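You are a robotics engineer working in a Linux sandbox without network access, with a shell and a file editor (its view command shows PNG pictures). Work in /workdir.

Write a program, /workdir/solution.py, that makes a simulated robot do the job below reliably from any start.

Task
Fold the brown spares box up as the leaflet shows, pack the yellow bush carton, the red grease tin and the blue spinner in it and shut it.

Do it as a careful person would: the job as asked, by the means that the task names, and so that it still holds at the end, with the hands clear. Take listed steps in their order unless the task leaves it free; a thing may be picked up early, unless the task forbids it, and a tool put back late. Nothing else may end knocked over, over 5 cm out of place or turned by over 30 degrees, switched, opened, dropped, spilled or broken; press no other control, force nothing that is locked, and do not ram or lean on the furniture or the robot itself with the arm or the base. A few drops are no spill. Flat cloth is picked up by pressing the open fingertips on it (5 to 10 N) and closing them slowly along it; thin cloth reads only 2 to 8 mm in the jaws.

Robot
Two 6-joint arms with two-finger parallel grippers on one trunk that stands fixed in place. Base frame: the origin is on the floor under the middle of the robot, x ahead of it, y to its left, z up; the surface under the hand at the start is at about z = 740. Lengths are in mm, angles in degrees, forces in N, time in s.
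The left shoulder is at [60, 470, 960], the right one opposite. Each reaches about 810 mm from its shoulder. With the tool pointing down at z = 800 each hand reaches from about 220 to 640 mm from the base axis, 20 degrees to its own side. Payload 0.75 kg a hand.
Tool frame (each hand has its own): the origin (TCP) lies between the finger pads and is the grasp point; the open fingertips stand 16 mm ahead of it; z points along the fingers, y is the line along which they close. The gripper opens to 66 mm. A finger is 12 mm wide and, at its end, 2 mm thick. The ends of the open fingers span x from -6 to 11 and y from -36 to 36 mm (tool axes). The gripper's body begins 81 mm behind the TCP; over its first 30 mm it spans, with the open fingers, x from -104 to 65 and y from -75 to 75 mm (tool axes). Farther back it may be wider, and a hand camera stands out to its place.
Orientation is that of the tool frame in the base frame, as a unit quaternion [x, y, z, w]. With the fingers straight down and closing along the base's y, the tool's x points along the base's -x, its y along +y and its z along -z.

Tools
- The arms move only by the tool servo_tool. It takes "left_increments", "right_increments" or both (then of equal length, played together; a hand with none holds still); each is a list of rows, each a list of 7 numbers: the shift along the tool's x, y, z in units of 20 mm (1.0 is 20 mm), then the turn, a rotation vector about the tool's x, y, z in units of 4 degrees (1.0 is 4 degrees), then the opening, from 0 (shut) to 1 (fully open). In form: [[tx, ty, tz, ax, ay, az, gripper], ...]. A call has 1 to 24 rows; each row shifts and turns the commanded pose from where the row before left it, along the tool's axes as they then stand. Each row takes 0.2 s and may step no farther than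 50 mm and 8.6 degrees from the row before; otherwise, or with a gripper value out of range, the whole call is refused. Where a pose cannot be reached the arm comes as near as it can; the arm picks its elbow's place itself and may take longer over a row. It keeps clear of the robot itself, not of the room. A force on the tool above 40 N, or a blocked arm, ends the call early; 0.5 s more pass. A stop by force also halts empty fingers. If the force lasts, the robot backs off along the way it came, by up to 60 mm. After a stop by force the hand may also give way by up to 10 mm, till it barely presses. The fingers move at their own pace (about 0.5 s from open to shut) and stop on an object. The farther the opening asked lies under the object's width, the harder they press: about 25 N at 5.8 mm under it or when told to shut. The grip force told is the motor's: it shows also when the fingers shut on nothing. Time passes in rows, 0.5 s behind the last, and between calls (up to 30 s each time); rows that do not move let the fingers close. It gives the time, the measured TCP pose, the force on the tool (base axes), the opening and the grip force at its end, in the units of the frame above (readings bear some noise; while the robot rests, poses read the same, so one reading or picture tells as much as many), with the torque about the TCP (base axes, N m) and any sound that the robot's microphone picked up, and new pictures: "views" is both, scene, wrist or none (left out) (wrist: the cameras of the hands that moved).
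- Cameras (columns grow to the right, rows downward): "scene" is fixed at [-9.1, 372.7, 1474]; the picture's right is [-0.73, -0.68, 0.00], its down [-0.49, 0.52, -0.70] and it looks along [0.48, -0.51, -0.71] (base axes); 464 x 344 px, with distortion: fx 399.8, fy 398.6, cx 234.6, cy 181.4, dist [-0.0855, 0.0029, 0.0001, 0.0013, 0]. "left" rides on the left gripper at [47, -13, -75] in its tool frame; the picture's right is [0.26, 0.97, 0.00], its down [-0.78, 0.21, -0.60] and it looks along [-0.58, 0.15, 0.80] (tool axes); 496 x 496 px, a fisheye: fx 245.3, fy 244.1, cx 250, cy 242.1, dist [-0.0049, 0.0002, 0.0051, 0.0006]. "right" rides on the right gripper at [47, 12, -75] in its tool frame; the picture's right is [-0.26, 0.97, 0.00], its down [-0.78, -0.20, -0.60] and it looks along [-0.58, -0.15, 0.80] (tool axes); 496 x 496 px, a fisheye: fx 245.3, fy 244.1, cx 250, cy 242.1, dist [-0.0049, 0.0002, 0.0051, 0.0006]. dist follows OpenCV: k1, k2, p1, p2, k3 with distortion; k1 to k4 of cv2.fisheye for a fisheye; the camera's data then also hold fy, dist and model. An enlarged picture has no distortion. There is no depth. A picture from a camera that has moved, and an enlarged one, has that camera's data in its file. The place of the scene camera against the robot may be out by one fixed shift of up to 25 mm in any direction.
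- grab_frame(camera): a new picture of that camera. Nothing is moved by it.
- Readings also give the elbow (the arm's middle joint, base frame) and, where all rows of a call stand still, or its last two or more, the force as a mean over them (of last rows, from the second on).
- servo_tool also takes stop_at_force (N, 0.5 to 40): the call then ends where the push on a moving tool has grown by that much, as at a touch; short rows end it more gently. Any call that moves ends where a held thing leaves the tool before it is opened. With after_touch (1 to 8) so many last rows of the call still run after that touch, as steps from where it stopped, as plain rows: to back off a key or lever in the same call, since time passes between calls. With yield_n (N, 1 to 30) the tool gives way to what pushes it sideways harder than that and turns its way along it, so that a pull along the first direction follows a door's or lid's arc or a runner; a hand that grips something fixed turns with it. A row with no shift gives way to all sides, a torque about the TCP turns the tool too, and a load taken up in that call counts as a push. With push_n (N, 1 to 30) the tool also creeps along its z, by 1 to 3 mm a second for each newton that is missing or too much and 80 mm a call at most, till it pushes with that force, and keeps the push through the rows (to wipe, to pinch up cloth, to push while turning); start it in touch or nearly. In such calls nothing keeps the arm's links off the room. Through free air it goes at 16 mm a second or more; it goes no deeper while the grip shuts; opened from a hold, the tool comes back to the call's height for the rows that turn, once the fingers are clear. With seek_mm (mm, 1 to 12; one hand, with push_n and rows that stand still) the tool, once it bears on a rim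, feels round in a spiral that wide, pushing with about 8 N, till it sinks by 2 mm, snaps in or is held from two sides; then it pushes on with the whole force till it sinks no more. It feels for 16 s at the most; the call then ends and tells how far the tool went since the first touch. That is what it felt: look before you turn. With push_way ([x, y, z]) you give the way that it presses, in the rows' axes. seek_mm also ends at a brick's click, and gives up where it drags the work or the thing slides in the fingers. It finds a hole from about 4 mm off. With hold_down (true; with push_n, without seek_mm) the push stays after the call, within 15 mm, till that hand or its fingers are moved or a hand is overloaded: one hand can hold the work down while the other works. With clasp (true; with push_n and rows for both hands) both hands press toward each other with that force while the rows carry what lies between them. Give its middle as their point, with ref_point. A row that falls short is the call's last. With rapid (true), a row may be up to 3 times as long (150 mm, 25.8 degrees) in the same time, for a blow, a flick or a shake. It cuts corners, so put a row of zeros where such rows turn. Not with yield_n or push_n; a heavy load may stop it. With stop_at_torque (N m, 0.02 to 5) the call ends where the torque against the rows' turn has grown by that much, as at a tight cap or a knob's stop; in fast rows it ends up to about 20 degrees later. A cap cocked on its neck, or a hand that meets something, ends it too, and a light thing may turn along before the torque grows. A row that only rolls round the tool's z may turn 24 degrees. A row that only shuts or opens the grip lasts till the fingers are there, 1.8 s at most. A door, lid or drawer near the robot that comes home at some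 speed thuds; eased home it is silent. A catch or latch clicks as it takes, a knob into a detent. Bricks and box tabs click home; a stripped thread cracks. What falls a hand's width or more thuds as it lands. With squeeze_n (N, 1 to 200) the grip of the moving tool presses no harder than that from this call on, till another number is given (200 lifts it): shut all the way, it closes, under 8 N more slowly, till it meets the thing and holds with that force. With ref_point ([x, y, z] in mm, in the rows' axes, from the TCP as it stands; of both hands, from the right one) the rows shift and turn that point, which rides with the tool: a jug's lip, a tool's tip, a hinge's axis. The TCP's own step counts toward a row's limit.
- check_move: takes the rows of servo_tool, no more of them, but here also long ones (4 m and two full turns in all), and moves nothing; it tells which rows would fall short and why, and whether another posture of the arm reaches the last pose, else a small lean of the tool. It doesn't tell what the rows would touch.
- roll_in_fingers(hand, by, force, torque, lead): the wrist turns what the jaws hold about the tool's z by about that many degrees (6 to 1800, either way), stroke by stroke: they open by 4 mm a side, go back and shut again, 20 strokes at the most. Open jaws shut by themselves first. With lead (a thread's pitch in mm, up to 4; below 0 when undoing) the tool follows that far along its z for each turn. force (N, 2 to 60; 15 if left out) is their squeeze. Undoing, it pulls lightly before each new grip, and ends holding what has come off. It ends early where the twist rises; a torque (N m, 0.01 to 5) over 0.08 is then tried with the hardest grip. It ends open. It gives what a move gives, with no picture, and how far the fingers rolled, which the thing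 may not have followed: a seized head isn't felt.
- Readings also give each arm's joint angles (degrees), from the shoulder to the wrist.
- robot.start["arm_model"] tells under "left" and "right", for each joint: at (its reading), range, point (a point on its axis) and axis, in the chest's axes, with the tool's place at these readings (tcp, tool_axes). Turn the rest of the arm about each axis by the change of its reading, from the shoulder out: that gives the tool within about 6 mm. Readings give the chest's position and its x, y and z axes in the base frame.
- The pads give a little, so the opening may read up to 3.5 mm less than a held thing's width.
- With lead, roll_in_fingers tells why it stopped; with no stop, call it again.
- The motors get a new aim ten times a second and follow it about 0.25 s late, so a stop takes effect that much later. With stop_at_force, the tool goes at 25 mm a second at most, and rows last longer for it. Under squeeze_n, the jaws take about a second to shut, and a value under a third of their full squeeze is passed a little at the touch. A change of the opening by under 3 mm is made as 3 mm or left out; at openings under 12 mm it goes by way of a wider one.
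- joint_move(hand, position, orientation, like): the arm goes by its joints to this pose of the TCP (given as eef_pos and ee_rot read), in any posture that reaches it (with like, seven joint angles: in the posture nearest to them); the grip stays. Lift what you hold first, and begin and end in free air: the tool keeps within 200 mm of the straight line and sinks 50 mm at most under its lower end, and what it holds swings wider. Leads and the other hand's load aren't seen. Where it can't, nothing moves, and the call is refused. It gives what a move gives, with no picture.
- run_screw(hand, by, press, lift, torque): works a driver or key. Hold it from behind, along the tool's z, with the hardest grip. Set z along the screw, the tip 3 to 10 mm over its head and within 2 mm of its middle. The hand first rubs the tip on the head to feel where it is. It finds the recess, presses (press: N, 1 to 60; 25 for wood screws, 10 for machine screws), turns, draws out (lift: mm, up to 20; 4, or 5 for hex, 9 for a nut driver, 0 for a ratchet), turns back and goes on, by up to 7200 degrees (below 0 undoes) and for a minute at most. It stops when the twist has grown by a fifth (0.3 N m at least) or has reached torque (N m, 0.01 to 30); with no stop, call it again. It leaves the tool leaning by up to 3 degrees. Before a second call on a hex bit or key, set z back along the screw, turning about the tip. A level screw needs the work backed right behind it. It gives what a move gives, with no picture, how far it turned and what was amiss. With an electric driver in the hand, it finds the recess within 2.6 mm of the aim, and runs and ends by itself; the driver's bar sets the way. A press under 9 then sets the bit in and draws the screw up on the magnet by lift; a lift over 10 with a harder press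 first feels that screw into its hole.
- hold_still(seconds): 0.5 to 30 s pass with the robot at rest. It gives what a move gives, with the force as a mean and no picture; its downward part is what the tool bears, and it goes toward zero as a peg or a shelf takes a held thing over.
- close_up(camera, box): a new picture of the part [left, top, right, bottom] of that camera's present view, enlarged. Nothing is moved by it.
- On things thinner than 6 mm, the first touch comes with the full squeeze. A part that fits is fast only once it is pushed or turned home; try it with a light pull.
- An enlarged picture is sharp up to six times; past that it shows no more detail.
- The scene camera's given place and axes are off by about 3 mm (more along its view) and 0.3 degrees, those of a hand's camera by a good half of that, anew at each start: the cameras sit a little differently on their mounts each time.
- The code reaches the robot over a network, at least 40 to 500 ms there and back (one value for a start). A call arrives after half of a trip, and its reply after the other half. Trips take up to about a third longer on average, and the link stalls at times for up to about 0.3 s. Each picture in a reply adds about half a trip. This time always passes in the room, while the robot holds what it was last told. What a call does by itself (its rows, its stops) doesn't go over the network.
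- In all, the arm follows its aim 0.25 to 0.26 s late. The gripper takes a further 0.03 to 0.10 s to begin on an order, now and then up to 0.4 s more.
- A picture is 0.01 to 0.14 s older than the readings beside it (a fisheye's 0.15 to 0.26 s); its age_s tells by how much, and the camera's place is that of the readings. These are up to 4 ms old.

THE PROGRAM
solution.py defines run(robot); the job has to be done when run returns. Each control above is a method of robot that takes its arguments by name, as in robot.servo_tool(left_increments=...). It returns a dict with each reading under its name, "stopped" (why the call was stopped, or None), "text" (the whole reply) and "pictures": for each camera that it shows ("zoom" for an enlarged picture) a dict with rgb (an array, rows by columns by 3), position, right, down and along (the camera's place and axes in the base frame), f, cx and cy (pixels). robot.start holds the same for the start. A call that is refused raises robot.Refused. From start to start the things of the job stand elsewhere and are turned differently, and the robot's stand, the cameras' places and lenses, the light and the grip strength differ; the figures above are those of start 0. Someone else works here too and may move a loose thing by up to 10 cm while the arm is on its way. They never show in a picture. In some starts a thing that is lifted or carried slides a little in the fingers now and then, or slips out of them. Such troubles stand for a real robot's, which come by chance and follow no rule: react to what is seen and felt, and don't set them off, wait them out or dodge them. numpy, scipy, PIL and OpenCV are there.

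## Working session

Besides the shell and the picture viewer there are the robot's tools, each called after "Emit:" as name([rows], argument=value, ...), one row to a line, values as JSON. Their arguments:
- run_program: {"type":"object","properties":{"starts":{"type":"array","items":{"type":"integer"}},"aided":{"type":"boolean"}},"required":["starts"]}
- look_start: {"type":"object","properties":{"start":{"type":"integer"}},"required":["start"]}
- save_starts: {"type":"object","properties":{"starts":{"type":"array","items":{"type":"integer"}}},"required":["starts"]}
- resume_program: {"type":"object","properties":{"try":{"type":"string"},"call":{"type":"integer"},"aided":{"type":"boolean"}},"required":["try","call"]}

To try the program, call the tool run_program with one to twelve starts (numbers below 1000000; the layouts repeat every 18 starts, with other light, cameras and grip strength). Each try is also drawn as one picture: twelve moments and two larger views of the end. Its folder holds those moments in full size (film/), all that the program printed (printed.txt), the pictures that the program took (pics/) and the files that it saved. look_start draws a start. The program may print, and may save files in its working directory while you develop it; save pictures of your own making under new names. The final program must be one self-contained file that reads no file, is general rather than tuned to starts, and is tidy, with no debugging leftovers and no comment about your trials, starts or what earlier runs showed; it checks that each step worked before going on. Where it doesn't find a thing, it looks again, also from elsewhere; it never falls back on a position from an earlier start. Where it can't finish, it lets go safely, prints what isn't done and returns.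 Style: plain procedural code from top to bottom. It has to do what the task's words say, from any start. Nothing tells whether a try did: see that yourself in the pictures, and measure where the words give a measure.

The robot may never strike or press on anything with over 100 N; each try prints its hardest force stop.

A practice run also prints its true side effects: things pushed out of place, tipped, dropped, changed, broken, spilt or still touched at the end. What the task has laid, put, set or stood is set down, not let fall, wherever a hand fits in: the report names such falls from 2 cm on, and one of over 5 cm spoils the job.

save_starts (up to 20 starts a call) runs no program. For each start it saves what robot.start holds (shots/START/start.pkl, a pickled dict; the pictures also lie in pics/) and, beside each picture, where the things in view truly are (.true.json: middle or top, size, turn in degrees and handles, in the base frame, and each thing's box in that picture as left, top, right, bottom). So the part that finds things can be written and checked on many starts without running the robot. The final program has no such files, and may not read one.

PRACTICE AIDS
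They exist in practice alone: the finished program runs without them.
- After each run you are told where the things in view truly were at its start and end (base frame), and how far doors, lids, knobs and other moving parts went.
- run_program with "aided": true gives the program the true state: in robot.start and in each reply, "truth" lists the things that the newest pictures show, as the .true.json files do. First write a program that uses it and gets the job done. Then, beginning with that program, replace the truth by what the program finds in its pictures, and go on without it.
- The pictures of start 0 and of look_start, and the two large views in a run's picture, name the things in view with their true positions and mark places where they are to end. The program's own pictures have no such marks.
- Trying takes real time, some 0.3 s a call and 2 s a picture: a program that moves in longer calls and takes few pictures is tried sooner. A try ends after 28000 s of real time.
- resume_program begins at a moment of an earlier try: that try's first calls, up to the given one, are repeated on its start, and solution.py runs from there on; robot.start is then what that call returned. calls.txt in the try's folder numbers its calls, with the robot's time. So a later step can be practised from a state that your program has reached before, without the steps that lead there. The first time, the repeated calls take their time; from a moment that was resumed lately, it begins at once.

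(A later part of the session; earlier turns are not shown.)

```bash
cd /workdir; for f in stage.py sides.py ears.py front.py pipe.py front2.py; do echo "### $f"; cat $f; done
```

```text
### stage.py
from fold import *
def facing(h,y):
    """hand down, closing along y, turned the way that keeps the wrist roll small"""
    c=[tool(-Z,s*np.array(y,float)) for s in(1,-1)]; want=rot(Z,-40 if h=='left' else 40)@DOWN
    return max(c,key=lambda R:R[:,1]@want[:,1])
def reach(h,p,R,lim=565):
    for a in np.arange(0,46,2.):
        c=min((rot(R[:,1],s*a)@R for s in(1,-1)),key=lambda Q:np.linalg.norm(p-216*Q[:,2]-SHOULDER[h]))
        if np.linalg.norm(p-216*c[:,2]-SHOULDER[h])<lim: return c,a
    return c,99
def park():
    T=S['truth']; b=T['black work board']['centre']; h='left'; xs=max(b[0]-120,300); ys=max(b[1]+390+45,290)
    for k,n in enumerate(('yellow bush carton','red grease tin','blue spinner')):
        t=T[n]; p=np.array(t['centre'],float)
        ys_=[rot(Z,t['yaw'])@Y] if k==0 else [X]
        R0=facing(h,ys_[0]); R,a=reach(h,p,R0); c=p-Z*5
        to(h,c+Z*80,R,66); fine(h,c+Z*25,R,tol=2); to(h,c,R,step=10); grip(h,0,sq=8,rows=6); sg(h,'grip')
        d=np.array([xs,ys+80*(2-k),740+6.]); R2=facing(h,X)@R0.T@R
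        along(h,[(c+Z*70,R),(d+Z*70,R2),(d+Z*10,R2)]); sg(h,'over'); to(h,d,R2,step=4); grip(h,66,rows=3); to(h,d+Z*70)
def drag(goal,yaw=0,F=10):
    h='right'; c=W(0,-75,1.5); R=WR(rot(Z,90)@DOWN)
    to(h,c+Z*60,R,66); fine(h,c+Z*5,R); to(h,c,R,F=-F*Z,step=2.5); sg(h,'press')
    Rg=rot(Z,yaw); g=np.array([*goal,749.5])+Rg@[0,-75,1.5]; d=unit(g-c)
    to(h,g,Rg@rot(Z,90)@DOWN,F=-F*Z+d*F*.4,step=12); sg(h,'dragged'); to(h,F=0*Z); to(h,g+Z*70)
def yaw(): return np.degrees(np.arctan2(S['box'][0][1,0],S['box'][0][0,0]))

MID=-75j
def slid(t,q,c,d,n=8):
    """box place t and heading q (complex) after its edge point c has been pushed by d"""
    for i in range(n):
        r=q*(c-MID); p=t+q*c; q=q*np.exp(1j*(np.conj(r)*d/n).imag/(155**2+abs(r)**2)); t=p+d/n-q*c
    return t,q
def square(goal=390+0j):
    h='right'
    for k in range(9):
        t=complex(*S['box'][1][:2]); q=np.exp(1j*np.radians(yaw())); log('box',S['box'][1],yaw()); e=goal-t
        if abs(e.real)<9 and e.imag<12 and abs(yaw())<2.5: return True
        cost=lambda t,q:(t-goal).real**2+((t-goal).imag*(.4 if (t-goal).imag<0 else 1))**2+(300*np.angle(q))**2
        spots=[(-343j,1j)]+[(complex(s*u,v),-s) for s in(-1,1) for u,v in((120,-235),(130.8,-120),(132.3,-70),(132.3,-20),(132.3,40))]
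        _,c,n,d=min(((cost(*slid(t,q,c,d)),c,n,d) for c,n in spots for a in np.radians(np.arange(-24,25,4)) for L in np.arange(8,141,6) for d in[q*n*np.exp(1j*a)*L]),key=lambda r:r[0])
        log('   push',c,np.round(d),'expect',np.round(slid(t,q,c,d)[0]),np.degrees(np.angle(slid(t,q,c,d)[1])))
        n=WR(np.array([n.real,n.imag,0.])); d=np.array([d.real,d.imag,0]); p=W(c.real,c.imag,0)
        R0=rot(np.cross(n,Z),5)@facing(h,n); y=R0[:,1]*np.sign(R0[:,1]@n); R,a=reach(h,p+y*33,R0,560); p=p+y*33+Z*(6*sin(a)-.4)
        to(h,p-n*14+Z*60,R,66); fine(h,p-n*14+Z*4,R,tol=1.2); along(h,[(p-n*12,R),(p-n*3,R)],step=3); sg(h,'down')
        for s in np.linspace(0,1,int(np.linalg.norm(d)/25)+2)[1:]: to(h,p+d*s,R,step=4); sg(h,'  pushed')
        along(h,[(p+d-n*6+Z*4,R),(p+d-n*8+Z*60,R)]); boxtruth()
### sides.py
from stage import *
def need(ok,why):
    if not ok: look(); raise RuntimeError(why)
def crack(h,root,out,r,spin,pitch=0,d=11,lean=34,sq=10,Fz=26,side=4):
    R0=across(out,spin,pitch); root=W(*root,0); out=WR(np.array(out,float)); ax=np.cross(out,Z); dz=5*sin(abs(pitch))
    def pose_(l,g,p): return p+rot(ax,l)@out*g/2,rot(ax,l)@R0
    inner=root-out*d+Z*(1.5+dz); g=min(r+d+4.5,66); c,R=pose_(-1.7,g,inner); down=at(-out*g/2,-Fz*Z)
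    to(h,c+Z*60,R,g); fine(h,c+Z*4,R,n=4); along(h,[(c,R),(c,R,None,down*.3),(c,R,None,down)],step=2); sg(h,'down')
    bias=0
    for k in range(4):
        p,Q=tip(h); y=Q[:,1]*np.sign(Q[:,1]@out); low=-y[2]*g; log('   outer tip low by',low)
        if abs(low-1.9)<.45: break
        bias+=np.degrees((low-1.9)/g)*.8; to(h,c,rot(ax,bias)@R)
    R=rot(ax,bias)@R
    g1=r+d-.5; inner=tip(h)[0]-y*g/2; c=pose_(-1.7,g1,inner)[0]
    to(h,c,R,0,down+six(-out*side*.8),squeeze_n=sq,rest=4); sg(h,'pinch')
    need(abs(gap(h)-g1)<6,'no pinch')
    g1=gap(h); inner=tip(h)[0]-y*g1/2; d=g1-r+.5
    k=lambda l:np.interp(l,[14,24],[1,.8])
    ws=[(*pose_(l,d*cos(l)+np.sqrt(r*r-(d*sin(l+2))**2)-.5,inner),0,down*k(l)+at(rot(ax,l)@out*g/2,rot(ax,l)@(Z*np.interp(l,[-2,12,25],[0,6,3])-out*side*k(l)))) for l in np.arange(2,lean+1,4)]
    for w in ws:
        along(h,[w],rest=0); sg(h,'lean')
        if gap(h)<r-1: break
    p,R=w[:2]; y=R[:,1]*np.sign(R[:,1]@out); w=(66-g1)/2+1; S['grip'][h]=1
    along(h,[(p+y*w,R,66,down*.3),(p+y*w+Z*3,R,66,0*Z),(p+y*w-R[:,2]*20+Z*10,R),(p+Z*60,R0)],squeeze_n=200); sg(h,'off')
def sweep(h,root,out,r,a0,a1,spin,pitch=0,dwell=20,lean=1,g=60,P=5):
    R0=across(out,spin,pitch); root=W(*root,0); out=WR(np.array(out,float)); ax=np.cross(out,Z); R=rot(ax,-lean)@R0; y=rot(ax,-lean)@out
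    deep=min(11,r*sin(a0)-3); up=rot(ax,-lean-5)@Z; dz=Z*6*sin(abs(pitch))
    def at(a):
        e=rot(ax,a)@out; n=rot(ax,a)@Z
        return root+(e*r-up*deep if a<85-lean else e*(r-deep))-n*1.5-y*g/2+dz,R,g
    c=at(a0)[0]; to(h,c+out*14+Z*25,R,g); fine(h,c+out*7,R,tol=1.2); to(h,c,R,step=3); sg(h,'beside')
    A=np.r_[a0,np.arange(a0,45,3),np.linspace(max(a0,45),a1,int((a1-max(a0,45))/6)+2)]
    along(h,[(*at(a),rot(ax,a)@(Z*3-out*np.interp(a,[30,60],[P,0]))) for a in A]); sg(h,'fold')
    if dwell:
        to(h,*at(a1)); sg(h,'fold'); [call('hold_still',seconds=min(30,dwell-t)) for t in range(0,dwell,30)]; sg(h,'held')
    along(h,[(*at(a),0*Z) for a in np.linspace(a1,70,8)]+[(at(70)[0]+Z*45,)]); sg(h,'off')
def release(h):
    to(h,F=0*Z); p,R=tip(h); to(h,p-R[:,2]*25+Z*50)
def side(su):
    name,root,spin,pitch,spot,tilt=('sF',(81.5,-55),90,22,(-35,50),30) if su>0 else('sN',(-81.5,-45),-90,8,(45,50),35)
    hold('left',*spot,WR(rot(X,-tilt)@DOWN),26); boxtruth()
    for k in range(3):
        crack('right',root,su*X,50.8,spin,pitch=pitch); boxtruth()
        if now(name)>8: break
    need(now(name)>8,'flat'); pitch+=4*(su>0)
    sweep('right',root,su*X,50.8,now(name),120,spin,pitch=pitch,dwell=0,lean=8); boxtruth(); mark(); a1=146
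    for k in range(2):
        sweep('right',root,su*X,50.8,now(name),a1,spin,pitch=pitch,dwell=12); boxtruth(); log('rest',now(name))
        if now(name)>84: break
        a1+=(88-now(name))/.6
    to('right',W(0,-150,150)); release('left'); boxtruth(); mark()
### ears.py
from sides import *
def nearer(h,p,R,deg):
    """R leaned by deg toward the shoulder"""
    return rot(np.cross(Z,SHOULDER[h]-p),deg)@R
def ear(h,su,sv,side,a0,a1,spin,dwell=20,rho=36,z=31):
    def at(a,s):
        up=np.array([su*cos(s),0,sin(s)]); n=np.array([-su*sin(s),0,cos(s)]); d=sv*Y*cos(a)+n*sin(a); m=n*cos(a)-sv*Y*sin(a)
        p=W(su*81.5,sv*83.5)+WR(up*z+d*rho); R=WR(tool(-up,m*su*np.sign(spin)))
        return p,nearer(h,p,R,3) if su>0 else R
    s=87.5; c,R=at(a0,side)[0],at(a0,s)[1]; to(h,c+Z*60,R,30); fine(h,c+Z*30,R,tol=2); fine(h,c,R,step=10,n=1); grip(h,0,sq=16,rows=5); sg(h,'grasp')
    along(h,[at(a,s) for a in np.linspace(a0,80,12)]); sg(h,'twist'); along(h,[at(a,s) for a in np.linspace(86,a1,9)]); sg(h,'twist')
    call('hold_still',seconds=dwell); sg(h,'held')
    along(h,[at(a,s) for a in np.linspace(a1,88,8)]); grip(h,20,sq=200,rows=2); to(h,at(88,s)[0]+Z*60); sg(h,'off')
### front.py
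from ears import *
def lift(h,v0,sv,path,g=44,lean=5):
    out=WR(sv*Y); ax=np.cross(out,Z); R=rot(ax,-lean)@WR(DOWN); y=rot(ax,-lean)@out*g/2; c=W(0,v0,-1.2)-y
    to(h,c+out*8+Z*50,R,g); fine(h,c+out*8+Z*3,R); to(h,c+out*7-Z,R,step=2); sg(h,'down')
    along(h,[(c,R),(c,R,None,-out*5-Z*2)],step=2); sg(h,'push')
    along(h,[(c-out*d+Z*z,R,g,-out*P+Z*L) for d,z,P,L in path],rest=0,step=6); sg(h,'lift')
    p=tip(h)[0]; to(h,p+out*15+Z*15,F=0*Z); sg(h,'off')
FRONT=[(0,3,7,0),(2,14,9,-1),(8,30,12,-3),(14,40,12,-3.5),(22,47,9,-3),(30,52,6,-3)]
def chainpt(a,rho,off=0):
    """a point on the inner wall, rho from its crease and off from its middle plane to the outer side, and the wall's direction"""
    d=lambda t:np.array([0,cos(t),sin(t)]); c=np.cumsum(a)
    return np.array([0,86.5,0])+d(c[0])*51.3+d(c[1])*6.8+d(c[2])*rho+d(c[2]-90)*off,c[2]
def raise_front(h,a0):
    Rt=lambda phi:WR(rot(X,phi-90)@DOWN); g=24; R=Rt(45); y=WR(rot(X,-45)@Y)*g/2; rho=24
    c=W(0,193,.6)
    to(h,c-y+WR(Y*12+Z*40),R,g); fine(h,c-y+WR(Y*8)+Z*2,R); along(h,[(c-y+WR(Y*5),R),(W(0,187.5,.6)-y,R)],step=3); sg(h,'under')
    along(h,[(W(*chainpt(a,r,2)[0])-y,R,g,WR(Z*2-Y*1)) for a,r in(((5,4,14),44),((10,6,16),38),((14,8,16),32),((18,8,16),rho))]); sg(h,'ramp')
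    to(h,W(*chainpt((20,8,16),rho)[0]),R,0,squeeze_n=20,rest=4); sg(h,'grasp')
    for A in((25,32,40,50,60),(70,80,90)):
        ws=[]
        for a in A:
            p,phi=chainpt((a,np.interp(a,[20,90],[8,3]),np.interp(a,[20,90],[16,10])),rho); ws.append((W(*p),Rt(phi),0,WR(rot(X,a)@Z*2.5)))
        along(h,ws); sg(h,'raise')
    call('hold_still',seconds=10)
    along(h,[(W(*chainpt((a,3,10),rho)[0]),Rt(a+13),0,0*Z) for a in(80,70,60,52)]); grip(h,24,sq=200,rows=2); p,R=tip(h); to(h,p-R[:,2]*50); sg(h,'let go')
def push_over(h,a0,rho=13,u=-30):
    def at(a,l,f,off=1.5):
        p,phi=chainpt(a,rho,off); return W(*(p+X*u+rot(X,-l)@Y*7.5)),WR(rot(X,-l)@rot(Y,-20)@rot(Z,90)@DOWN),0,WR(rot(X,phi)@Z*f)
    c,R=at(a0,42,0,off=18)[:2]; to(h,c+WR(Y*40+Z*30),R,0); fine(h,c,R,tol=1.5); sg(h,'behind')
    along(h,[at(np.array(a0)+(np.array([91,8,18])-a0)*t,42-8*t,2.5) for t in np.linspace(0,1,6)]); sg(h,'up')
    along(h,[at((91,t,i),l,f) for t,i,l,f in((17,24,33,6),(28,26,32,8),(40,27,30,8))]); sg(h,'over')
    along(h,[at((91,t,i),l,f) for t,i,l,f in((46,30,24,9),(52,33,18,10))]); sg(h,'over')
    R=WR(rot(X,-10)@rot(Y,-20)@rot(Z,90)@DOWN); to(h,W(u,77,56),R,0,WR(-Z*32-Y*4),rest=2); sg(h,'press')
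def tuckin(h,tilt=46,u=30):
    R=WR(rot(X,tilt)@DOWN)
    def at(i,rho=36,off=3.5,f=2): return W(*(chainpt((90,90,i),rho,off)[0]+X*u+Z*np.interp(i,[0,90],[4,2]))),R,0,WR(rot(X,180+i)@Z*f)
    to(h,W(u,0,60),R,0); to(h,W(u,5,80),R); to(h,W(u,42,75),R); sg(h,'above')
    for A in((0,15,30),(42,54),(62,70),(76,82),(86,90)):
        along(h,[at(i) for i in A]); sg(h,'down')
    sg('left')
    for f in(6,12): to(h,F=WR(Y*f),rest=2); sg(h,f'push{f}')
def roll(h,a0):
    R=WR(DOWN)
    def at(a,rho,back=None,off=2.5,f=2.5):
        p,phi=chainpt(a,rho,off); p=p+Y*(1 if phi<200 else 0); g=min(56,back-p[1]) if back else 56
        return W(*(p+Y*g/2)),R,g,WR(rot(X,phi)@Z*f*np.array([0,phi<200,1]))
    c=at(a0,26,off=14)[0]; to(h,c+Z*50+WR(Y*10),R,56); fine(h,c,R,tol=1.5); sg(h,'behind')
    along(h,[at(np.array(a0)+(np.array([87,72,18])-a0)*t,26) for t in np.linspace(0,1,6)]); sg(h,'up')
    along(h,[at((88,t,i),27,93,f=5) for t,i in((80,22),(88,28))]); sg(h,'over')
    for A in(((38,28),(48,30)),((56,32),(65,34)),((73,36),(80,37))):
        along(h,[at((90,90,i),r,88.5,f=4) for i,r in A],squeeze_n=25); sg(h,'down')
    look((0,60,30),40)
    to(h,W(0,83.1,13),R,0,-6*Z,rest=4); sg(h,'pinch')
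    grip(h,30,sq=200,rows=3); sg(h,'open'); to(h,W(0,83,110),F=0*Z); sg(h,'off')
### pipe.py
from front import *
def angs(): return now('fw'),now('top'),now('in')
def p_start(k):
    home(); calibrate(); mark('cal'); grab('scene'); T=S['truth']
    T.update({t['name']:t for t in json.load(open(f'/workdir/shots/{k}/pics/000_left.true.json'))['things'] if 'spares' not in t['name']})
    park(); to('left',[300,300,950],DOWN); grab('scene'); boxtruth(); square(); to('right',[330,-200,950],DOWN); boxtruth(); mark('square')
def p_ears():
    to('left',W(0,200,150),WR(DOWN)); hold('right',0,-62,WR(rot(X,38)@DOWN),26); boxtruth()
    ear('left',-1,1,now('sN'),now('eNF'),143,90,dwell=12); boxtruth(); ear('left',1,1,now('sF'),now('eFF'),143,-90,dwell=12); boxtruth(); mark('ears')
def p_front():
    release('right'); to('right',W(0,-150,170),WR(rot(X,20)@DOWN))
    for k in range(3):
        crack('left',(0,137.8),Y,56,0,d=4.5,lean=38); boxtruth()
        if now('in')>9: break
    to('left',W(0,230,90),WR(rot(X,-45)@DOWN)); hold('right',0,-30,WR(rot(X,38)@DOWN),26); boxtruth(); mark('cracked')
    raise_front('left',None); boxtruth(); mark('raised'); h='left'
    push_over(h,angs()); to(h,W(-30,86,53),F=WR(-Z*32-Y*5),rest=3); sg(h); call('hold_still',seconds=12); sg(h,'held')
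    to(h,F=0*Z); along(h,[(W(-30,95,66),),(W(-30,135,100),)]); sg(h,'off'); boxtruth(); mark('ironed')
### front2.py
from pipe import *
def tipup(h='right',v=-20,rise=20):
    s=now('sN'); p=W(-81.5-28*cos(s),v,28*sin(s)); R=WR(rot(Y,s-90)@rot(X,22)@rot(Z,90)@DOWN)
    to(h,p+Z*70,R,30); fine(h,p+Z*35,R,tol=2); fine(h,p,R,step=10,n=1); grip(h,0,sq=22,rows=5); sg(h,'grasp')
    Q=WR(rot(Y,-2)@rot(X,3.5))@S['box'][0].T
    to(h,p+Z*rise,Q@R,step=5,turn=1); sg(h,'lifted')
    return p,R
def raise2(h='left'):
    def at(a,rho,l,g=60,f=2):
        p,phi=chainpt(a,rho,2); return W(*(p-rot(X,-l)@Y*g/2)),WR(rot(X,-l)@DOWN),g,WR(rot(X,phi)@Z*f)
    R=WR(rot(X,-45)@DOWN); y=WR(rot(X,-45)@Y)*30
    to(h,W(0,215,50)-y,R,60); fine(h,W(0,210,4)-y,R,tol=1.5)
    p,Q=tipup(); look((0,150,10),40)
    to(h,W(0,176,4)-y,R,step=8); sg(h,'under')
    to('right',p,Q,step=5,turn=1); sg('right','set down'); grip('right',24,sq=200,rows=2); to('right',p+Z*60); boxtruth()
    hold('right',0,-30,WR(rot(X,38)@DOWN),26); boxtruth(); look((0,150,10),40); mark('under')
    for A in((8,14,22,32),(42,54,66),(76,86)):
        along(h,[at((a,6,5),34,np.interp(a,[30,86],[45,5])) for a in A]); sg(h,'raise')
    call('hold_still',seconds=5)
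    along(h,[at((a,0,0),34,np.interp(a,[30,86],[45,5]),f=0) for a in(75,60,45,38)]); p,R=tip(h); to(h,p-R[:,2]*40); sg(h,'off'); boxtruth(); mark('raised')
def roll2(h,a0):
    def at(a,rho,l=0,back=None,off=2.5,f=2.5):
        p,phi=chainpt(a,rho,off); g=min(60,back-p[1]) if back else 60
        return W(*(p+rot(X,-l)@Y*g/2)),WR(rot(X,-l)@DOWN),g,WR(rot(X,phi)@Z*f*np.array([0,phi<200,1]))
    c,R=at(a0,38,30,off=12)[:2]; to(h,c+WR(Y*40+Z*20),R,60); fine(h,c,R,tol=1.5); sg(h,'behind')
    along(h,[at((a,5,5),38,30-10*t) for t in np.linspace(0,1,5) for a in[a0[0]+(88-a0[0])*t]]); sg(h,'up')
    for t in(14,24,36,50,65,80,92):
        along(h,[at((90,t,12),np.interp(t,[30,90],[38,30]),np.interp(t,[14,80],[20,0]),f=3.5)]); sg(h,'over')
    mark('over')
    for A in(((22,28),(34,28)),((44,30),(54,32)),((62,34),)):
        along(h,[at((90,92,i),r,0,89,f=4) for i,r in A],squeeze_n=25); sg(h,'down')
    look((0,60,30),40); mark('down')
def seat(h='left'):
    R=WR(DOWN)
    def lean(l,z,F,**o):
        g=gap(h); to(h,W(*(np.array([0,88,z])-rot(X,-l)@Y*g/2)),WR(rot(X,-l)@DOWN),0,F*Z,rest=3,**o); sg(h,f'lean{l}')
    to(h,W(0,76,14),R,0,-5*Z,rest=4,squeeze_n=200); sg(h,'pinch'); z=B(tip(h)[0])[2]
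    for l in(3,6,9,12,15):
        lean(l,z,-5)
        if gap(h)<12: break
    lean(6,z,-5); lean(0,z,-5); mark('pinched')
    to(h,W(0,83.1,z),R,0,-5*Z,squeeze_n=9,rest=3); sg(h,'light')
    for F in(12,20,28): to(h,W(0,83.1,B(tip(h)[0])[2]-2),R,0,-F*Z,rest=2); sg(h,f'slide{F}')
    look((0,60,30),40); to(h,F=0*Z); grip(h,16,rows=3); sg(h,'open'); grip(h,30,sq=200,rows=3); sg(h,'open'); to(h,W(0,83,110),F=0*Z); sg(h,'off'); look((0,60,30),40); mark()
```

```bash
cd /workdir; for f in back.py cal.py dev.py tile.py last.sh solution.py; do echo "### $f"; cat $f; done
```

```text
### back.py
from front2 import *
NAMES={'sN':'sideN','sF':'sideF','eNF':'earNF','eFF':'earFF','eNB':'earNB','eFB':'earFB','fw':'front','top':'top','in':'inner','bk':'back','lid':'lid','wN':'wingN','wF':'wingF','tk':'tuck'}
def state(**o): return {NAMES[k]:o.get(k,now(k)) for k in NAMES}
def on(name,p,z,y,**o):
    """tip and tool axes, given on the flat blank, as carried by that panel"""
    R,t=model.frames(state(**o))[NAMES[name]]
    return W(*(R@np.array([*p,0.][:3])+t)),WR(R@tool(np.array(z,float),np.array(y,float)))
def dry(h,ws,other=None,tag=''):
    from scipy.spatial import cKDTree
    J=np.array([joints(h,w[0]-w[1]@TIP,w[1]) for w in ws]); o='left' if h=='right' else 'right'; c=cKDTree(cloud(*(other or tip(o)),0))
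    cl=[cloud(w[0],w[1],w[2] if len(w)>2 else 3) for w in ws]; b=np.vstack([k[-len(BODY):] for k in cl])
    print(tag,'L',J[:,0].min().round(),J[:,0].max().round(),'fr',J[:,1].round()[::2],'pitch',J[:,2].min().round(),J[:,2].max().round(),'roll',J[:,3].round()[::2],'hands',round(min(c.query(k)[0].min() for k in cl)),'low',(b[:,2].min()-748).round())
def twist(h,name,p,z,s,a1,back,dwell=12,run=45,fix=None):
    fix=fix or {}
    def at(a):
        c,R=on(name,p,z,s*Z,**{name:a},**fix); return c,nearer(h,c,R,3) if name in('eFF','eFB') else R
    a0=now(name); c,R=at(a0); b=-R[:,2]
    to(h,c+b*(run+25),R,30); fine(h,c+b*run*.7,R,tol=2); fine(h,c,R,step=10,n=1); grip(h,0,sq=16,rows=5); sg(h,'grasp')
    along(h,[at(a) for a in np.linspace(a0,60,9)]); sg(h,'twist'); along(h,[at(a) for a in np.linspace(66,a1,12)]); sg(h,'twist')
    if dwell: call('hold_still',seconds=dwell); sg(h,'held')
    along(h,[at(a) for a in np.linspace(a1,back,8)]); grip(h,20,sq=200,rows=2); c,R=at(back); to(h,c-R[:,2]*(run+15)); sg(h,'off'); boxtruth()
def p_backears():
    release('right'); to('right',W(0,-170,150),WR(DOWN)); hold('left',0,83,WR(rot(X,-35)@rot(Z,-90)@DOWN),24,z=50); boxtruth()
    twist('right','eNB',(-112.5,-119.5),X,1,148,88); twist('right','eFB',(112.5,-119.5),-X,1,148,88); mark('backears')
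def p_backwall():
    h='right'; release('left'); R=WR(rot(X,45)@DOWN); y=WR(rot(X,45)@Y)*30
    to(h,W(0,-250,150),WR(rot(X,20)@DOWN)); to(h,W(0,-364,50)+y,R,60); fine(h,W(0,-359,4)+y,R,tol=1.5)
    s=now('sN'); p=W(-81.5-28*cos(s),-40,28*sin(s)); Q=WR(rot(Y,s-90)@rot(X,-15)@rot(Z,-90)@DOWN); o='left'
    to(o,p+Z*70,Q,30); fine(o,p+Z*35,Q,tol=2); fine(o,p,Q,step=10,n=1); grip(o,0,sq=22,rows=5); sg(o,'grasp')
    to(o,p+Z*12,WR(rot(X,-4))@S['box'][0].T@Q,step=5,turn=1); sg(o,'lifted'); look((0,-300,10),40)
    to(h,W(0,-325,4)+y,R,step=8); sg(h,'under')
    to(o,p,Q,step=5,turn=1); sg(o,'set down'); grip(o,24,sq=200,rows=2); to(o,p+Z*60); boxtruth()
    hold(o,0,20,WR(rot(X,-22)@DOWN),26); boxtruth(); mark('under')
    def at(a,f=1):
        l=np.interp(a,[30,90],[45,35]); e=np.array([0,-cos(a),sin(a)]); n=np.array([0,sin(a),cos(a)]); sag=np.interp(a,[0,17,90],[0,-40,-25])*f
        return W(*(-86.5*Y+e*238+n*(sag-2)+rot(X,l)@Y*30)),WR(rot(X,l)@DOWN),60,WR(n*f)
    for A in((20,26,34,44),(54,66,78),(88,97,102)):
        along(h,[at(a) for a in A]); sg(h,'raise')
    call('hold_still',seconds=12); sg(h,'held')
    along(h,[at(a,0) for a in(80,70,60,50,44)]); p,R=tip(h); to(h,p-R[:,2]*50); sg(h,'off'); boxtruth(); look((0,-150,80)); mark('backwall')
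def sync(h,p,R):
    a=read_of(h,p-R@TIP,R); a=shifted(a,basis(h,*a)@friction(h,a)[1])
    call('joint_move',hand=h,position=a[0].tolist(),orientation=Rot.from_matrix(a[1]).as_quat().tolist()); S['cmd'][h]=a; S['goal'][h]=(p,R,0,0*Z); S['load'][h]=np.zeros(6); sg(h,'sync')
def flap(h,name,p,z,s,a1,bk1,dwell=8):
    bk0=now('bk'); a0=now(name)
    def at(a,bk): return on(name,p,z,s*Z,**{name:a},bk=bk,lid=0)
    c,R=on(name,p,z,s*Z); b=-R[:,2]
    to(h,c+b*100,R,44); fine(h,c+b*60,R,tol=2); fine(h,c,R,step=10,n=1); grip(h,0,sq=20,rows=5); sg(h,'grasp')
    along(h,[at(a0+(60-a0)*t,bk0+(bk1-bk0)*t) for t in np.linspace(0,1,9)]); sg(h,'twist'); along(h,[at(a,bk1) for a in np.linspace(66,a1,12)]); sg(h,'twist')
    call('hold_still',seconds=dwell); sg(h,'held'); a2=a1*.6
    along(h,[at(a1+(a2-a1)*t,bk1+(bk0+4-bk1)*t) for t in np.linspace(0,1,8)]); grip(h,30,sq=200,rows=2); c,R=tip(h); to(h,c-R[:,2]*100); sg(h,'off'); boxtruth()
def flatten(h,name,s,g1=16,dwell=10):
    def at(p,top,g): return (*on('lid',(*p,top-g/2),Y,s*Z),g)
    if name=='tk': P=[(0,-375),(0,-335),(0,-300),(0,-285),(0,-272)]
    else: su=1 if name=='wF' else -1; P=[(su*122,-350),(su*122,-250),(su*100,-250),(su*83,-250),(su*66,-250)]
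    ws=[at(p,t,g) for p,t,g in zip(P,(29,29,32,31,27),(56,56,56,50,40))]; last=at(P[-1],g1-1.5,g1); rel=at(P[-1],52,62); out=at((P[-1][0],-370),52,62)
    to(h,*ws[0]); fine(h,*ws[1],tol=2); sg(h,'beside')
    for w in ws[2:]: to(h,*w,step=6); sg(h,'push')
    to(h,*last,step=3,rest=3); sg(h,'pinch'); call('hold_still',seconds=dwell); sg(h,'held')
    to(h,*rel,step=6); to(h,*out); sg(h,'off'); boxtruth()
def flap(h,name,p,beta,s,a1,bk1,dwell=8):
    bk0=now('bk'); a0=now(name)
    def at(a,bk,b=beta): return on(name,p,(sin(b),cos(b),0),s*Z,**{name:a},bk=bk,lid=0)
    c,R=at(a0,bk0,0); b=-R[:,2]; sync(h,c+b*120,R)
    to(h,c+b*95,R,44); fine(h,c+b*70,R,tol=2); to(h,c,R,step=15); sg(h,'astride')
    along(h,[(*at(a0,bk0+(bk1-bk0)*t,beta*t),44-34*t) for t in np.linspace(0,1,5)]); fine(h,*at(a0,bk1),n=1); grip(h,0,sq=20,rows=4); sg(h,'grasp')
    along(h,[at(a,bk1) for a in np.linspace(a0,60,9)]); sg(h,'twist'); along(h,[at(a,bk1) for a in np.linspace(66,a1,12)]); sg(h,'twist')
    call('hold_still',seconds=dwell); sg(h,'held'); a2=a1*.6
    along(h,[at(a1+(a2-a1)*t,bk1+(bk0+6-bk1)*t) for t in np.linspace(0,1,8)]); grip(h,30,sq=200,rows=2); c,R=tip(h); to(h,c-R[:,2]*100); sg(h,'off'); boxtruth()
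def flatten(h,name,s,g1=6,dwell=10):
    bk=now('bk')
    def at(p,top,g): return (*on('lid',(*p,top-g/2),Y,s*Z,bk=bk,lid=0),g)
    if name=='tk': ws=[at((0,v),t,g) for v,t,g in((-375,31,56),(-322,31,56),(-300,33,56),(-286,31,40),(-270,27,29),(-256,22,24))]; end=(0,-256)
    else: su=1 if name=='wF' else -1; ws=[at((su*u,v),t,g) for u,v,t,g in((122,-350,31,56),(116,-250,31,56),(100,-250,33,56),(86,-250,32,46),(76,-250,25,30),(66,-250,12,14))]; end=(su*60,-250)
    to(h,*ws[0]); fine(h,*ws[1],tol=2); sg(h,'beside')
    for w in ws[2:]: to(h,*w,step=6); sg(h,'push')
    to(h,*at(end,g1-1.5,g1),step=3,rest=3); sg(h,'pinch'); call('hold_still',seconds=dwell); sg(h,'held')
    to(h,*at(end,52,62),step=6); to(h,*at((end[0],-375),52,62)); sg(h,'off'); boxtruth()
def tuck(h='right',a1=132,dwell=8):
    bk0=now('bk'); a0=now('tk')
    def at(a,bk): return on('tk',(0,-328),(sin(15),cos(15),0),Z,tk=a,bk=bk,lid=0)
    c,R=at(a0,bk0); b=-R[:,2]; sync(h,c+b*90,R)
    to(h,c+b*60,R,44); fine(h,c+b*30,R,tol=2); to(h,c,R,step=15); grip(h,0,sq=20,rows=4); sg(h,'grasp')
    along(h,[at(a,bk0) for a in np.linspace(a0,80,12)]); sg(h,'twist'); along(h,[at(80+(a1-80)*t,bk0+(26-bk0)*t) for t in np.linspace(0,1,9)]); sg(h,'twist')
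    call('hold_still',seconds=dwell); sg(h,'held'); a2=a1*.6
    along(h,[at(a1+(a2-a1)*t,26+(bk0+4-26)*t) for t in np.linspace(0,1,8)]); grip(h,30,sq=200,rows=2); c,R=tip(h); to(h,c-R[:,2]*50); sg(h,'off'); boxtruth()
def ridge():
    release('left'); hold('left',0,85,WR(rot(X,-35)@DOWN),24,z=53); boxtruth()
def shut(h='right',s=135):
    def at(bk,lid,off=2,f=1):
        R,t=model.frames({'back':bk,'lid':lid})['lid']; l=np.interp(bk+lid,[40,90,180],[50,50,32])
        return W(*(R@np.array([0,-138-s,-off])+t)),WR(rot(X,l)@rot(Z,0)@DOWN),0,WR(R@Z*f)
    bk0=now('bk')
    def low(bk,off):
        c=at(bk,0,off); return c[0],WR(rot(X,np.interp(bk,[40,90],[105,65]))@DOWN),0,c[3]
    c,R=low(bk0,25)[:2]; sync(h,c+WR(-Y*70),R); to(h,c,R,0); sg(h,'behind')
    along(h,[low(b,2) for b in np.linspace(bk0,88,9)]); sg(h,'up'); mark()
    for A in((8,16,26,36),(46,56,64),(70,74),(78,),(82,),(86,),(90,)):
        along(h,[at(90,l,f=1.5) for l in A]); sg(h,'over')
    look((0,0,40),50); mark()
    for F in(8,16,24): to(h,F=-F*Z,rest=3); sg(h,f'press{F}')
    to(h,F=0*Z); to(h,tip(h)[0]+Z*30,step=5); sg(h,'lifted'); to(h,W(0,-100,230)); sg(h,'off'); look((0,0,40),50)
_bt=boxtruth
def boxtruth():
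    _bt(); T=S['truth']
    if 'back wall' not in T:
        for k in('lid flap','right lid wing','left lid wing','lid'):
            if k in T:
                p=B(np.array(T[k]['pivot'],float)); S['seen']['back wall']=dict(S['seen']['back wall'],now=np.degrees(np.arctan2(p[2],-86.5-p[1]))); break
def clamp(h,name,g1=6,dwell=10,v=-258):
    bk=now('bk'); su=1 if name=='wF' else -1
    def at(t,gam,open_=0,xb=-17,v=v):
        c=np.array([sin(gam),cos(gam)]); s=np.array([cos(gam),-sin(gam)]); E=42.5*np.array([cos(t),sin(t)])+1.5*np.array([sin(t),-cos(t)])
        b=np.array([xb,-1.5])+s*8*min(1,gam/10); g=(E-b)@c if t<180 else g1; m=b+c*g/2
        return (*on('lid',(su*(77.5+m[0]),v,m[1]),Y,np.array([su*c[0],0,c[1]]),bk=bk,lid=0),g+open_)
    t0=now(name); w=at(t0,26,17); sync(h,w[0]-w[1][:,2]*120,w[1]); to(h,*at(t0,26,17,v=v-100)); fine(h,*at(t0,26,17,v=v-45),tol=1.5); fine(h,*w,step=15,n=1); sg(h,'astride')
    to(h,*at(t0,26,0),rest=2); sg(h,'touch')
    for T in(((85,19),(95,11)),((105,4),(115,0))):
        along(h,[at(t,gam,-3) for t,gam in T],turn=3); sg(h,'roll')
    to(h,*at(180,0),rest=4); sg(h,'pinch'); call('hold_still',seconds=dwell); sg(h,'held')
    along(h,[at(115,0,3),at(95,11,14),at(90,14,18,v=-375)]); sg(h,'off'); boxtruth()
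def flatten(h,name,s,g1=3,dwell=10):
    bk=now('bk')
    def at(p,top,g): return (*on('lid',(*p,top-g/2),Y,s*Z,bk=bk,lid=0),g)
    if name=='tk': ws=[at((0,v),t,g) for v,t,g in((-375,33,50),(-322,33,50),(-300,35,50),(-286,32,40),(-272,24,28),(-262,15,17))]; end=(0,-256)
    else: su=1 if name=='wF' else -1; ws=[at((su*u,v),t,g) for u,v,t,g in((120,-355,34,50),(116,-256,34,50),(98,-256,35,50),(84,-256,33,44),(73,-256,26,32),(64,-256,15,17))]; end=(su*58,-256)
    sync(h,ws[0][0]-ws[0][1][:,2]*20,ws[0][1]); to(h,*ws[0]); fine(h,*ws[1],tol=2); sg(h,'beside')
    for w in ws[2:]: to(h,*w,step=6); sg(h,'push')
    to(h,*at(end,g1-1.5,g1),step=3,rest=3,squeeze_n=20); sg(h,'pinch'); call('hold_still',seconds=dwell); sg(h,'held')
    to(h,*at(end,54,62),step=6,squeeze_n=200); to(h,*at((end[0],-375),54,62)); sg(h,'off'); boxtruth()
def flap(h,name,beta,a1,bks,dwell=9,p=(113,-271),b0=12):
    bk0=now('bk'); a0=now(name); su=1 if name=='wF' else -1
    def at(a,bk,b): return on(name,(su*p[0],p[1]),(sin(-su*b),cos(b),0),Z,**{name:a},bk=bk,lid=0)
    c,R=at(a0,bk0,0); b=-R[:,2]; sync(h,c+b*120,R)
    to(h,c+b*95,R,44); fine(h,c+b*70,R,tol=2); to(h,c,R,step=15); sg(h,'astride')
    along(h,[(*at(a0,bk0+(bks[0]-bk0)*t,b0*t),44-34*t) for t in np.linspace(0,1,5)]); fine(h,*at(a0,bks[0],b0),n=1); grip(h,0,sq=20,rows=4); sg(h,'grasp')
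    if a0<60: along(h,[at(a,bks[0],b0) for a in np.linspace(a0,76,11)]); sg(h,'twist')
    along(h,[(*at(70,bks[0],b0),8),at(70,bks[0],beta)]); fine(h,*at(70,bks[0],beta),n=1); grip(h,0,sq=200,rows=4); sg(h,'regrip')
    for A in(np.linspace(76,130,9),(136,142,148),(152,a1)):
        along(h,[at(a,np.interp(a,[76,150],bks),beta) for a in A]); sg(h,'twist')
    fine(h,*at(a1,bks[1],beta),n=2); look((0,-200,150),50)
    call('hold_still',seconds=dwell); sg(h,'held'); a2=a1*.6
    along(h,[at(a1+(a2-a1)*t,bks[1]+(bk0+6-bks[1])*t,beta) for t in np.linspace(0,1,9)]); grip(h,30,sq=200,rows=2); c,R=tip(h); to(h,c-R[:,2]*100); sg(h,'off'); boxtruth()
def flap(h,name,beta,a1,bks,dwell=9,p=(113,-271),b0=12):
    bk0=now('bk'); a0=now(name); su=1 if name=='wF' else -1
    def at(a,bk,b): return on(name,(su*p[0],p[1]),(sin(-su*b),cos(b),0),Z,**{name:a},bk=bk,lid=0)
    c,R=at(a0,bk0,0 if a0<50 else beta); b=-R[:,2]; sync(h,c+b*120,R)
    to(h,c+b*95,R,44); fine(h,c+b*70,R,tol=2); to(h,c,R,step=15); sg(h,'astride')
    if a0<50:
        along(h,[(*at(a0,bk0+(bks[0]-bk0)*t,b0*t),44-34*t) for t in np.linspace(0,1,5)]); fine(h,*at(a0,bks[0],b0),n=1); grip(h,0,sq=20,rows=4); sg(h,'grasp')
        along(h,[at(a,bks[0],b0) for a in np.linspace(a0,76,11)]); sg(h,'twist')
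        along(h,[(*at(70,bks[0],b0),8),at(70,bks[0],beta)]); fine(h,*at(70,bks[0],beta),n=1); grip(h,0,sq=200,rows=4); sg(h,'regrip')
    else: grip(h,0,sq=200,rows=4); sg(h,'grasp'); to(h,*at(76,bks[0],beta))
    for A in(np.linspace(76,130,9),(136,142,148),(152,a1)):
        along(h,[at(a,np.interp(a,[76,150],bks),beta) for a in A]); sg(h,'twist')
    call('hold_still',seconds=dwell); sg(h,'held'); a2=a1*.6
    along(h,[at(a1+(a2-a1)*t,bks[1]+(bk0+6-bks[1])*t,beta) for t in np.linspace(0,1,9)]); grip(h,30,sq=200,rows=2); c,R=tip(h); to(h,c-R[:,2]*100); sg(h,'off'); boxtruth()
def lidpt(bk,lid,s,off=2,f=1):
    R,t=model.frames({'back':bk,'lid':lid})['lid']; l=np.interp(bk+lid,[40,90,130,180],[84,62,48,35])
    return W(*(R@np.array([0,-138-s,-off])+t)),WR(rot(X,l)@DOWN),0,WR(R@Z*f)
def shut(h='right',s=135):
    bk0=now('bk'); o='left'
    c,R=lidpt(bk0,0,s,14)[:2]; to(h,W(0,-300,230)); sync(h,c+WR(-Y*80+Z*20),R); to(h,c+WR(-Y*60),R,0); to(h,c,R,0); sg(h,'behind')
    along(h,[lidpt(b,0,s) for b in np.linspace(bk0,88,9)]); sg(h,'up'); mark()
    for A in((8,16,26),(32,36),(40,44),(48,52)):
        along(h,[lidpt(90,l,s,f=1.5) for l in A]); sg(h,'over')
    look((0,0,60),50); mark()
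    Q=WR(rot(X,-60)@DOWN); to(o,F=0*Z); along(o,[(W(0,100,65),),(W(0,108,82),Q)]); sg(o,'aside')
    along(h,[lidpt(90,l,s,f=1.5) for l in(60,70)]); sg(h,'over')
    to(o,W(0,70,80),Q,step=8); sg(o,'tuck'); look((0,40,60),40)
    move(left=[(W(0,74,62),Q)],right=[lidpt(90,78,s,f=2)],step=5); sg(h,'enter'); sg(o)
    to(o,W(0,130,90),Q); sg(o,'away'); look((0,40,60),40); mark()
    for l in(84,90): along(h,[lidpt(90,l,s,f=2)]); sg(h,'over')
    for F in(8,16,24): to(h,F=-F*Z,rest=3); sg(h,f'press{F}')
    to(h,F=0*Z); to(h,tip(h)[0]+Z*30,step=5); sg(h,'lifted'); to(h,W(0,-100,230)); sg(h,'off'); call('hold_still',seconds=10); sg(h); look((0,0,40),50)
### cal.py
import sys,pickle
from model import *
np.set_printoptions(precision=1, suppress=True, linewidth=200)
from PIL import Image
E_=[s for s in SM if not s[3]]
P0=np.array([[*s[1],HT] for s in E_]); N0=np.array([[s[2][1],-s[2][0],0] for s in E_])
def fingermask(pic):
    g=cv2.GaussianBlur(pic['rgb'].astype(np.float32).max(2),(0,0),1); return g
def fit(pic,tcp,Rb,tb,x0=None,draw=None):
    rgb=pic['rgb'].astype(np.float32)
    L=cv2.GaussianBlur(rgb[...,0],(0,0),.7)
    W=P0@Rb.T+tb; WN=N0@Rb.T
    def cam(x):
        R=Rot.from_rotvec(np.radians(x[3:])).as_matrix(); c=dict(pic)
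        c['position']=tcp+x[:3]+R@(pic['position']-tcp)
        for k in('right','down','along'): c[k]=R@pic[k]
        return c
    x=np.zeros(6) if x0 is None else x0.copy()
    for rng in (24,18,12,8,6,4,3,2,2):
        c=cam(x); q=project(c,W); t=project(c,W+np.cross([0,0,1],WN)*.5)-q; n=np.c_[t[:,1],-t[:,0]]; n/=np.linalg.norm(n,axis=1)[:,None]
        n*=np.sign(((project(c,W+WN*.5)-q)*n).sum(1))[:,None]
        s=np.arange(-rng-1,rng+1.01,.5); Q=(q[:,None]+n[:,None]*s[None,:,None]).astype(np.float32)
        pr=cv2.remap(L,Q[...,0],Q[...,1],cv2.INTER_LINEAR)
        g=(pr[:,:-4]-pr[:,4:]); ss=s[2:-2]; k=np.argmax(g*np.exp(-.5*(ss/rng)**2),1); i=np.arange(len(q))
        kk=np.clip(k,1,g.shape[1]-2); d=ss[kk]+.5*np.clip(.5*(g[i,kk-1]-g[i,kk+1])/(g[i,kk-1]-2*g[i,kk]+g[i,kk+1]-1e-6),-1,1)
        ok=(g[i,k]>15)&(np.linalg.norm(q-[pic['cx'],pic['cy']],axis=1)<250)&(q>3).all(1)&(q<492).all(1)&(pr[i,np.minimum(k+7,len(s)-1)]>38)
        tgt=q+n*d[:,None]
        for it in range(4):
            f=lambda x:((project(cam(x),W)-tgt)*n).sum(1)[ok]
            r=f(x); J=np.stack([(f(x+e*.01)-r)/.01 for e in np.eye(6)],1); w=1/(1+(r/(rng/5))**2)**2
            x=x-np.linalg.solve((J.T*w)@J+np.eye(6)*1e-2,(J.T*w)@r)
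    r=f(x)
    if draw is not None:
        im=pic['rgb'].copy()
        for p,o in zip(project(cam(x),W),ok):
            if 0<p[0]<495 and 0<p[1]<495: im[int(p[1]+.5),int(p[0]+.5)]=(0,255,0) if o else (255,0,0)
        draw.append(im)
    return x,(np.abs(r)<1).sum(),ok.sum(),np.median(np.abs(r))
def boxpose(T):
    c=np.array(T['box']['centre'],float); num=0;den=0
    A=[];B=[]
    for k,uv in(('box',(0,0)),('right side',(-107,0)),('left side',(107,0)),('front wall',(0,112.2)),('back wall',(0,-112.2)),('inner wall',(0,169.5)),('lid',(0,-219.5)),('lid flap',(0,-321.5)),('wall top',(0,141.2)),('right back ear',(-107.5,-111.5)),('left back ear',(107.5,-111.5))):
        if k in T: A.append(complex(*uv)); B.append(complex(*T[k]['centre'][:2]))
    A=np.array(A);B=np.array(B); z=np.sum((B-B.mean())*np.conj(A-A.mean())); z/=abs(z); t=B.mean()-z*A.mean()
    return Rot.from_rotvec([0,0,np.angle(z)]).as_matrix(),np.array([t.real,t.imag,ZB])
if __name__=='__main__':
    data,T=pickle.load(open(sys.argv[1]+'/cal.pkl','rb')); Rb,tb=boxpose(T); ims=[]; out=[]
    for h,r,pic in data:
        tcp=np.array(r[h+'_eef_pos']); R=Rot.from_quat(r[h+'_ee_rot']).as_matrix()
        x,a,b,m=fit(pic,tcp,Rb,tb,draw=ims); out.append((h,r,x,a,b,m))
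        print(h[0],x[:3],x[3:],'tool',R.T@x[:3],R.T@x[3:],a,b,round(m,2),np.array(r[h+'_joint angles'])[[0,1,3,4,5,6]].round())
    pickle.dump(out,open(sys.argv[1]+'/err.pkl','wb'))
    Image.fromarray(np.vstack([np.hstack(ims[i*3:i*3+3]) for i in range(2)])).save('v.png')
### dev.py
import numpy as np, cv2, pickle, json
from scipy.spatial.transform import Rotation as Rot
np.set_printoptions(precision=1, suppress=True, linewidth=160)
def project(pic,P):
    P=np.asarray(P,float); d=P-pic['position']
    x=d@np.asarray(pic['right']); y=d@np.asarray(pic['down']); z=d@np.asarray(pic['along'])
    m=pic.get('model'); f=pic['f']; fy=pic.get('fy',f)
    if m=='fisheye':
        r=np.hypot(x,y)+1e-9; t=np.arctan2(r,z); k=pic['dist']
        td=t*(1+k[0]*t**2+k[1]*t**4+k[2]*t**6+k[3]*t**8); a=x/r*td; b=y/r*td
    else:
        a=x/z; b=y/z
        if m=='radial':
            k=pic['dist']; r2=a*a+b*b; s=1+k[0]*r2+k[1]*r2**2+k[4]*r2**3
            a,b=a*s+2*k[2]*a*b+k[3]*(r2+2*a*a), b*s+k[2]*(r2+2*b*b)+2*k[3]*a*b
    return np.stack([f*a+pic['cx'],fy*b+pic['cy']],-1)
def loadpic(path):
    from PIL import Image
    p=json.load(open(path+'.json')); p={k:(np.array(v) if isinstance(v,list) else v) for k,v in p.items()}
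    p['rgb']=np.array(Image.open(path+'.png').convert('RGB')); return p
### tile.py
import sys, numpy as np
from PIL import Image, ImageDraw
def tile(files,out,cols=3,scale=1.0):
    ims=[Image.open(f).convert('RGB') for f in files]
    if scale!=1: ims=[i.resize((int(i.width*scale),int(i.height*scale)),Image.LANCZOS) for i in ims]
    w=max(i.width for i in ims); h=max(i.height for i in ims)
    rows=(len(ims)+cols-1)//cols
    o=Image.new('RGB',(w*min(cols,len(ims)),h*rows))
    for k,i in enumerate(ims):
        ImageDraw.Draw(i).text((3,3),files[k].split('/')[-1][:-4],fill=(255,255,0))
        o.paste(i,((k%cols)*w,(k//cols)*h))
    o.save(out)
if __name__=='__main__':
    tile(sys.argv[3:],'/workdir/v.png',int(sys.argv[1]),float(sys.argv[2]))
### last.sh
d=$(ls -d /workdir/runs/*/ | tail -1); echo $d; sed -E 's/(err \[[^]]*\]) \[[^]]*\]/\1/; s/ +/ /g' $d/log.txt | cut -c1-200 | tail -${1:-70}; n=${2:-9}; f=$(ls $d/pics/*${3:-zoom}.png 2>/dev/null| tail -$n); [ -n "$f" ] && python3 /workdir/tile.py 3 ${4:-1} $f; tail -5 $d/printed.txt | cut -c1-300
### solution.py
import sys; sys.path.insert(0,'/workdir')
from back import *
import back
@guarded
def run(robot):
    begin(robot,('083_start11',421)); G['strict']=0; boxtruth(); h='right'; log(now('bk'))
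    shut()
```

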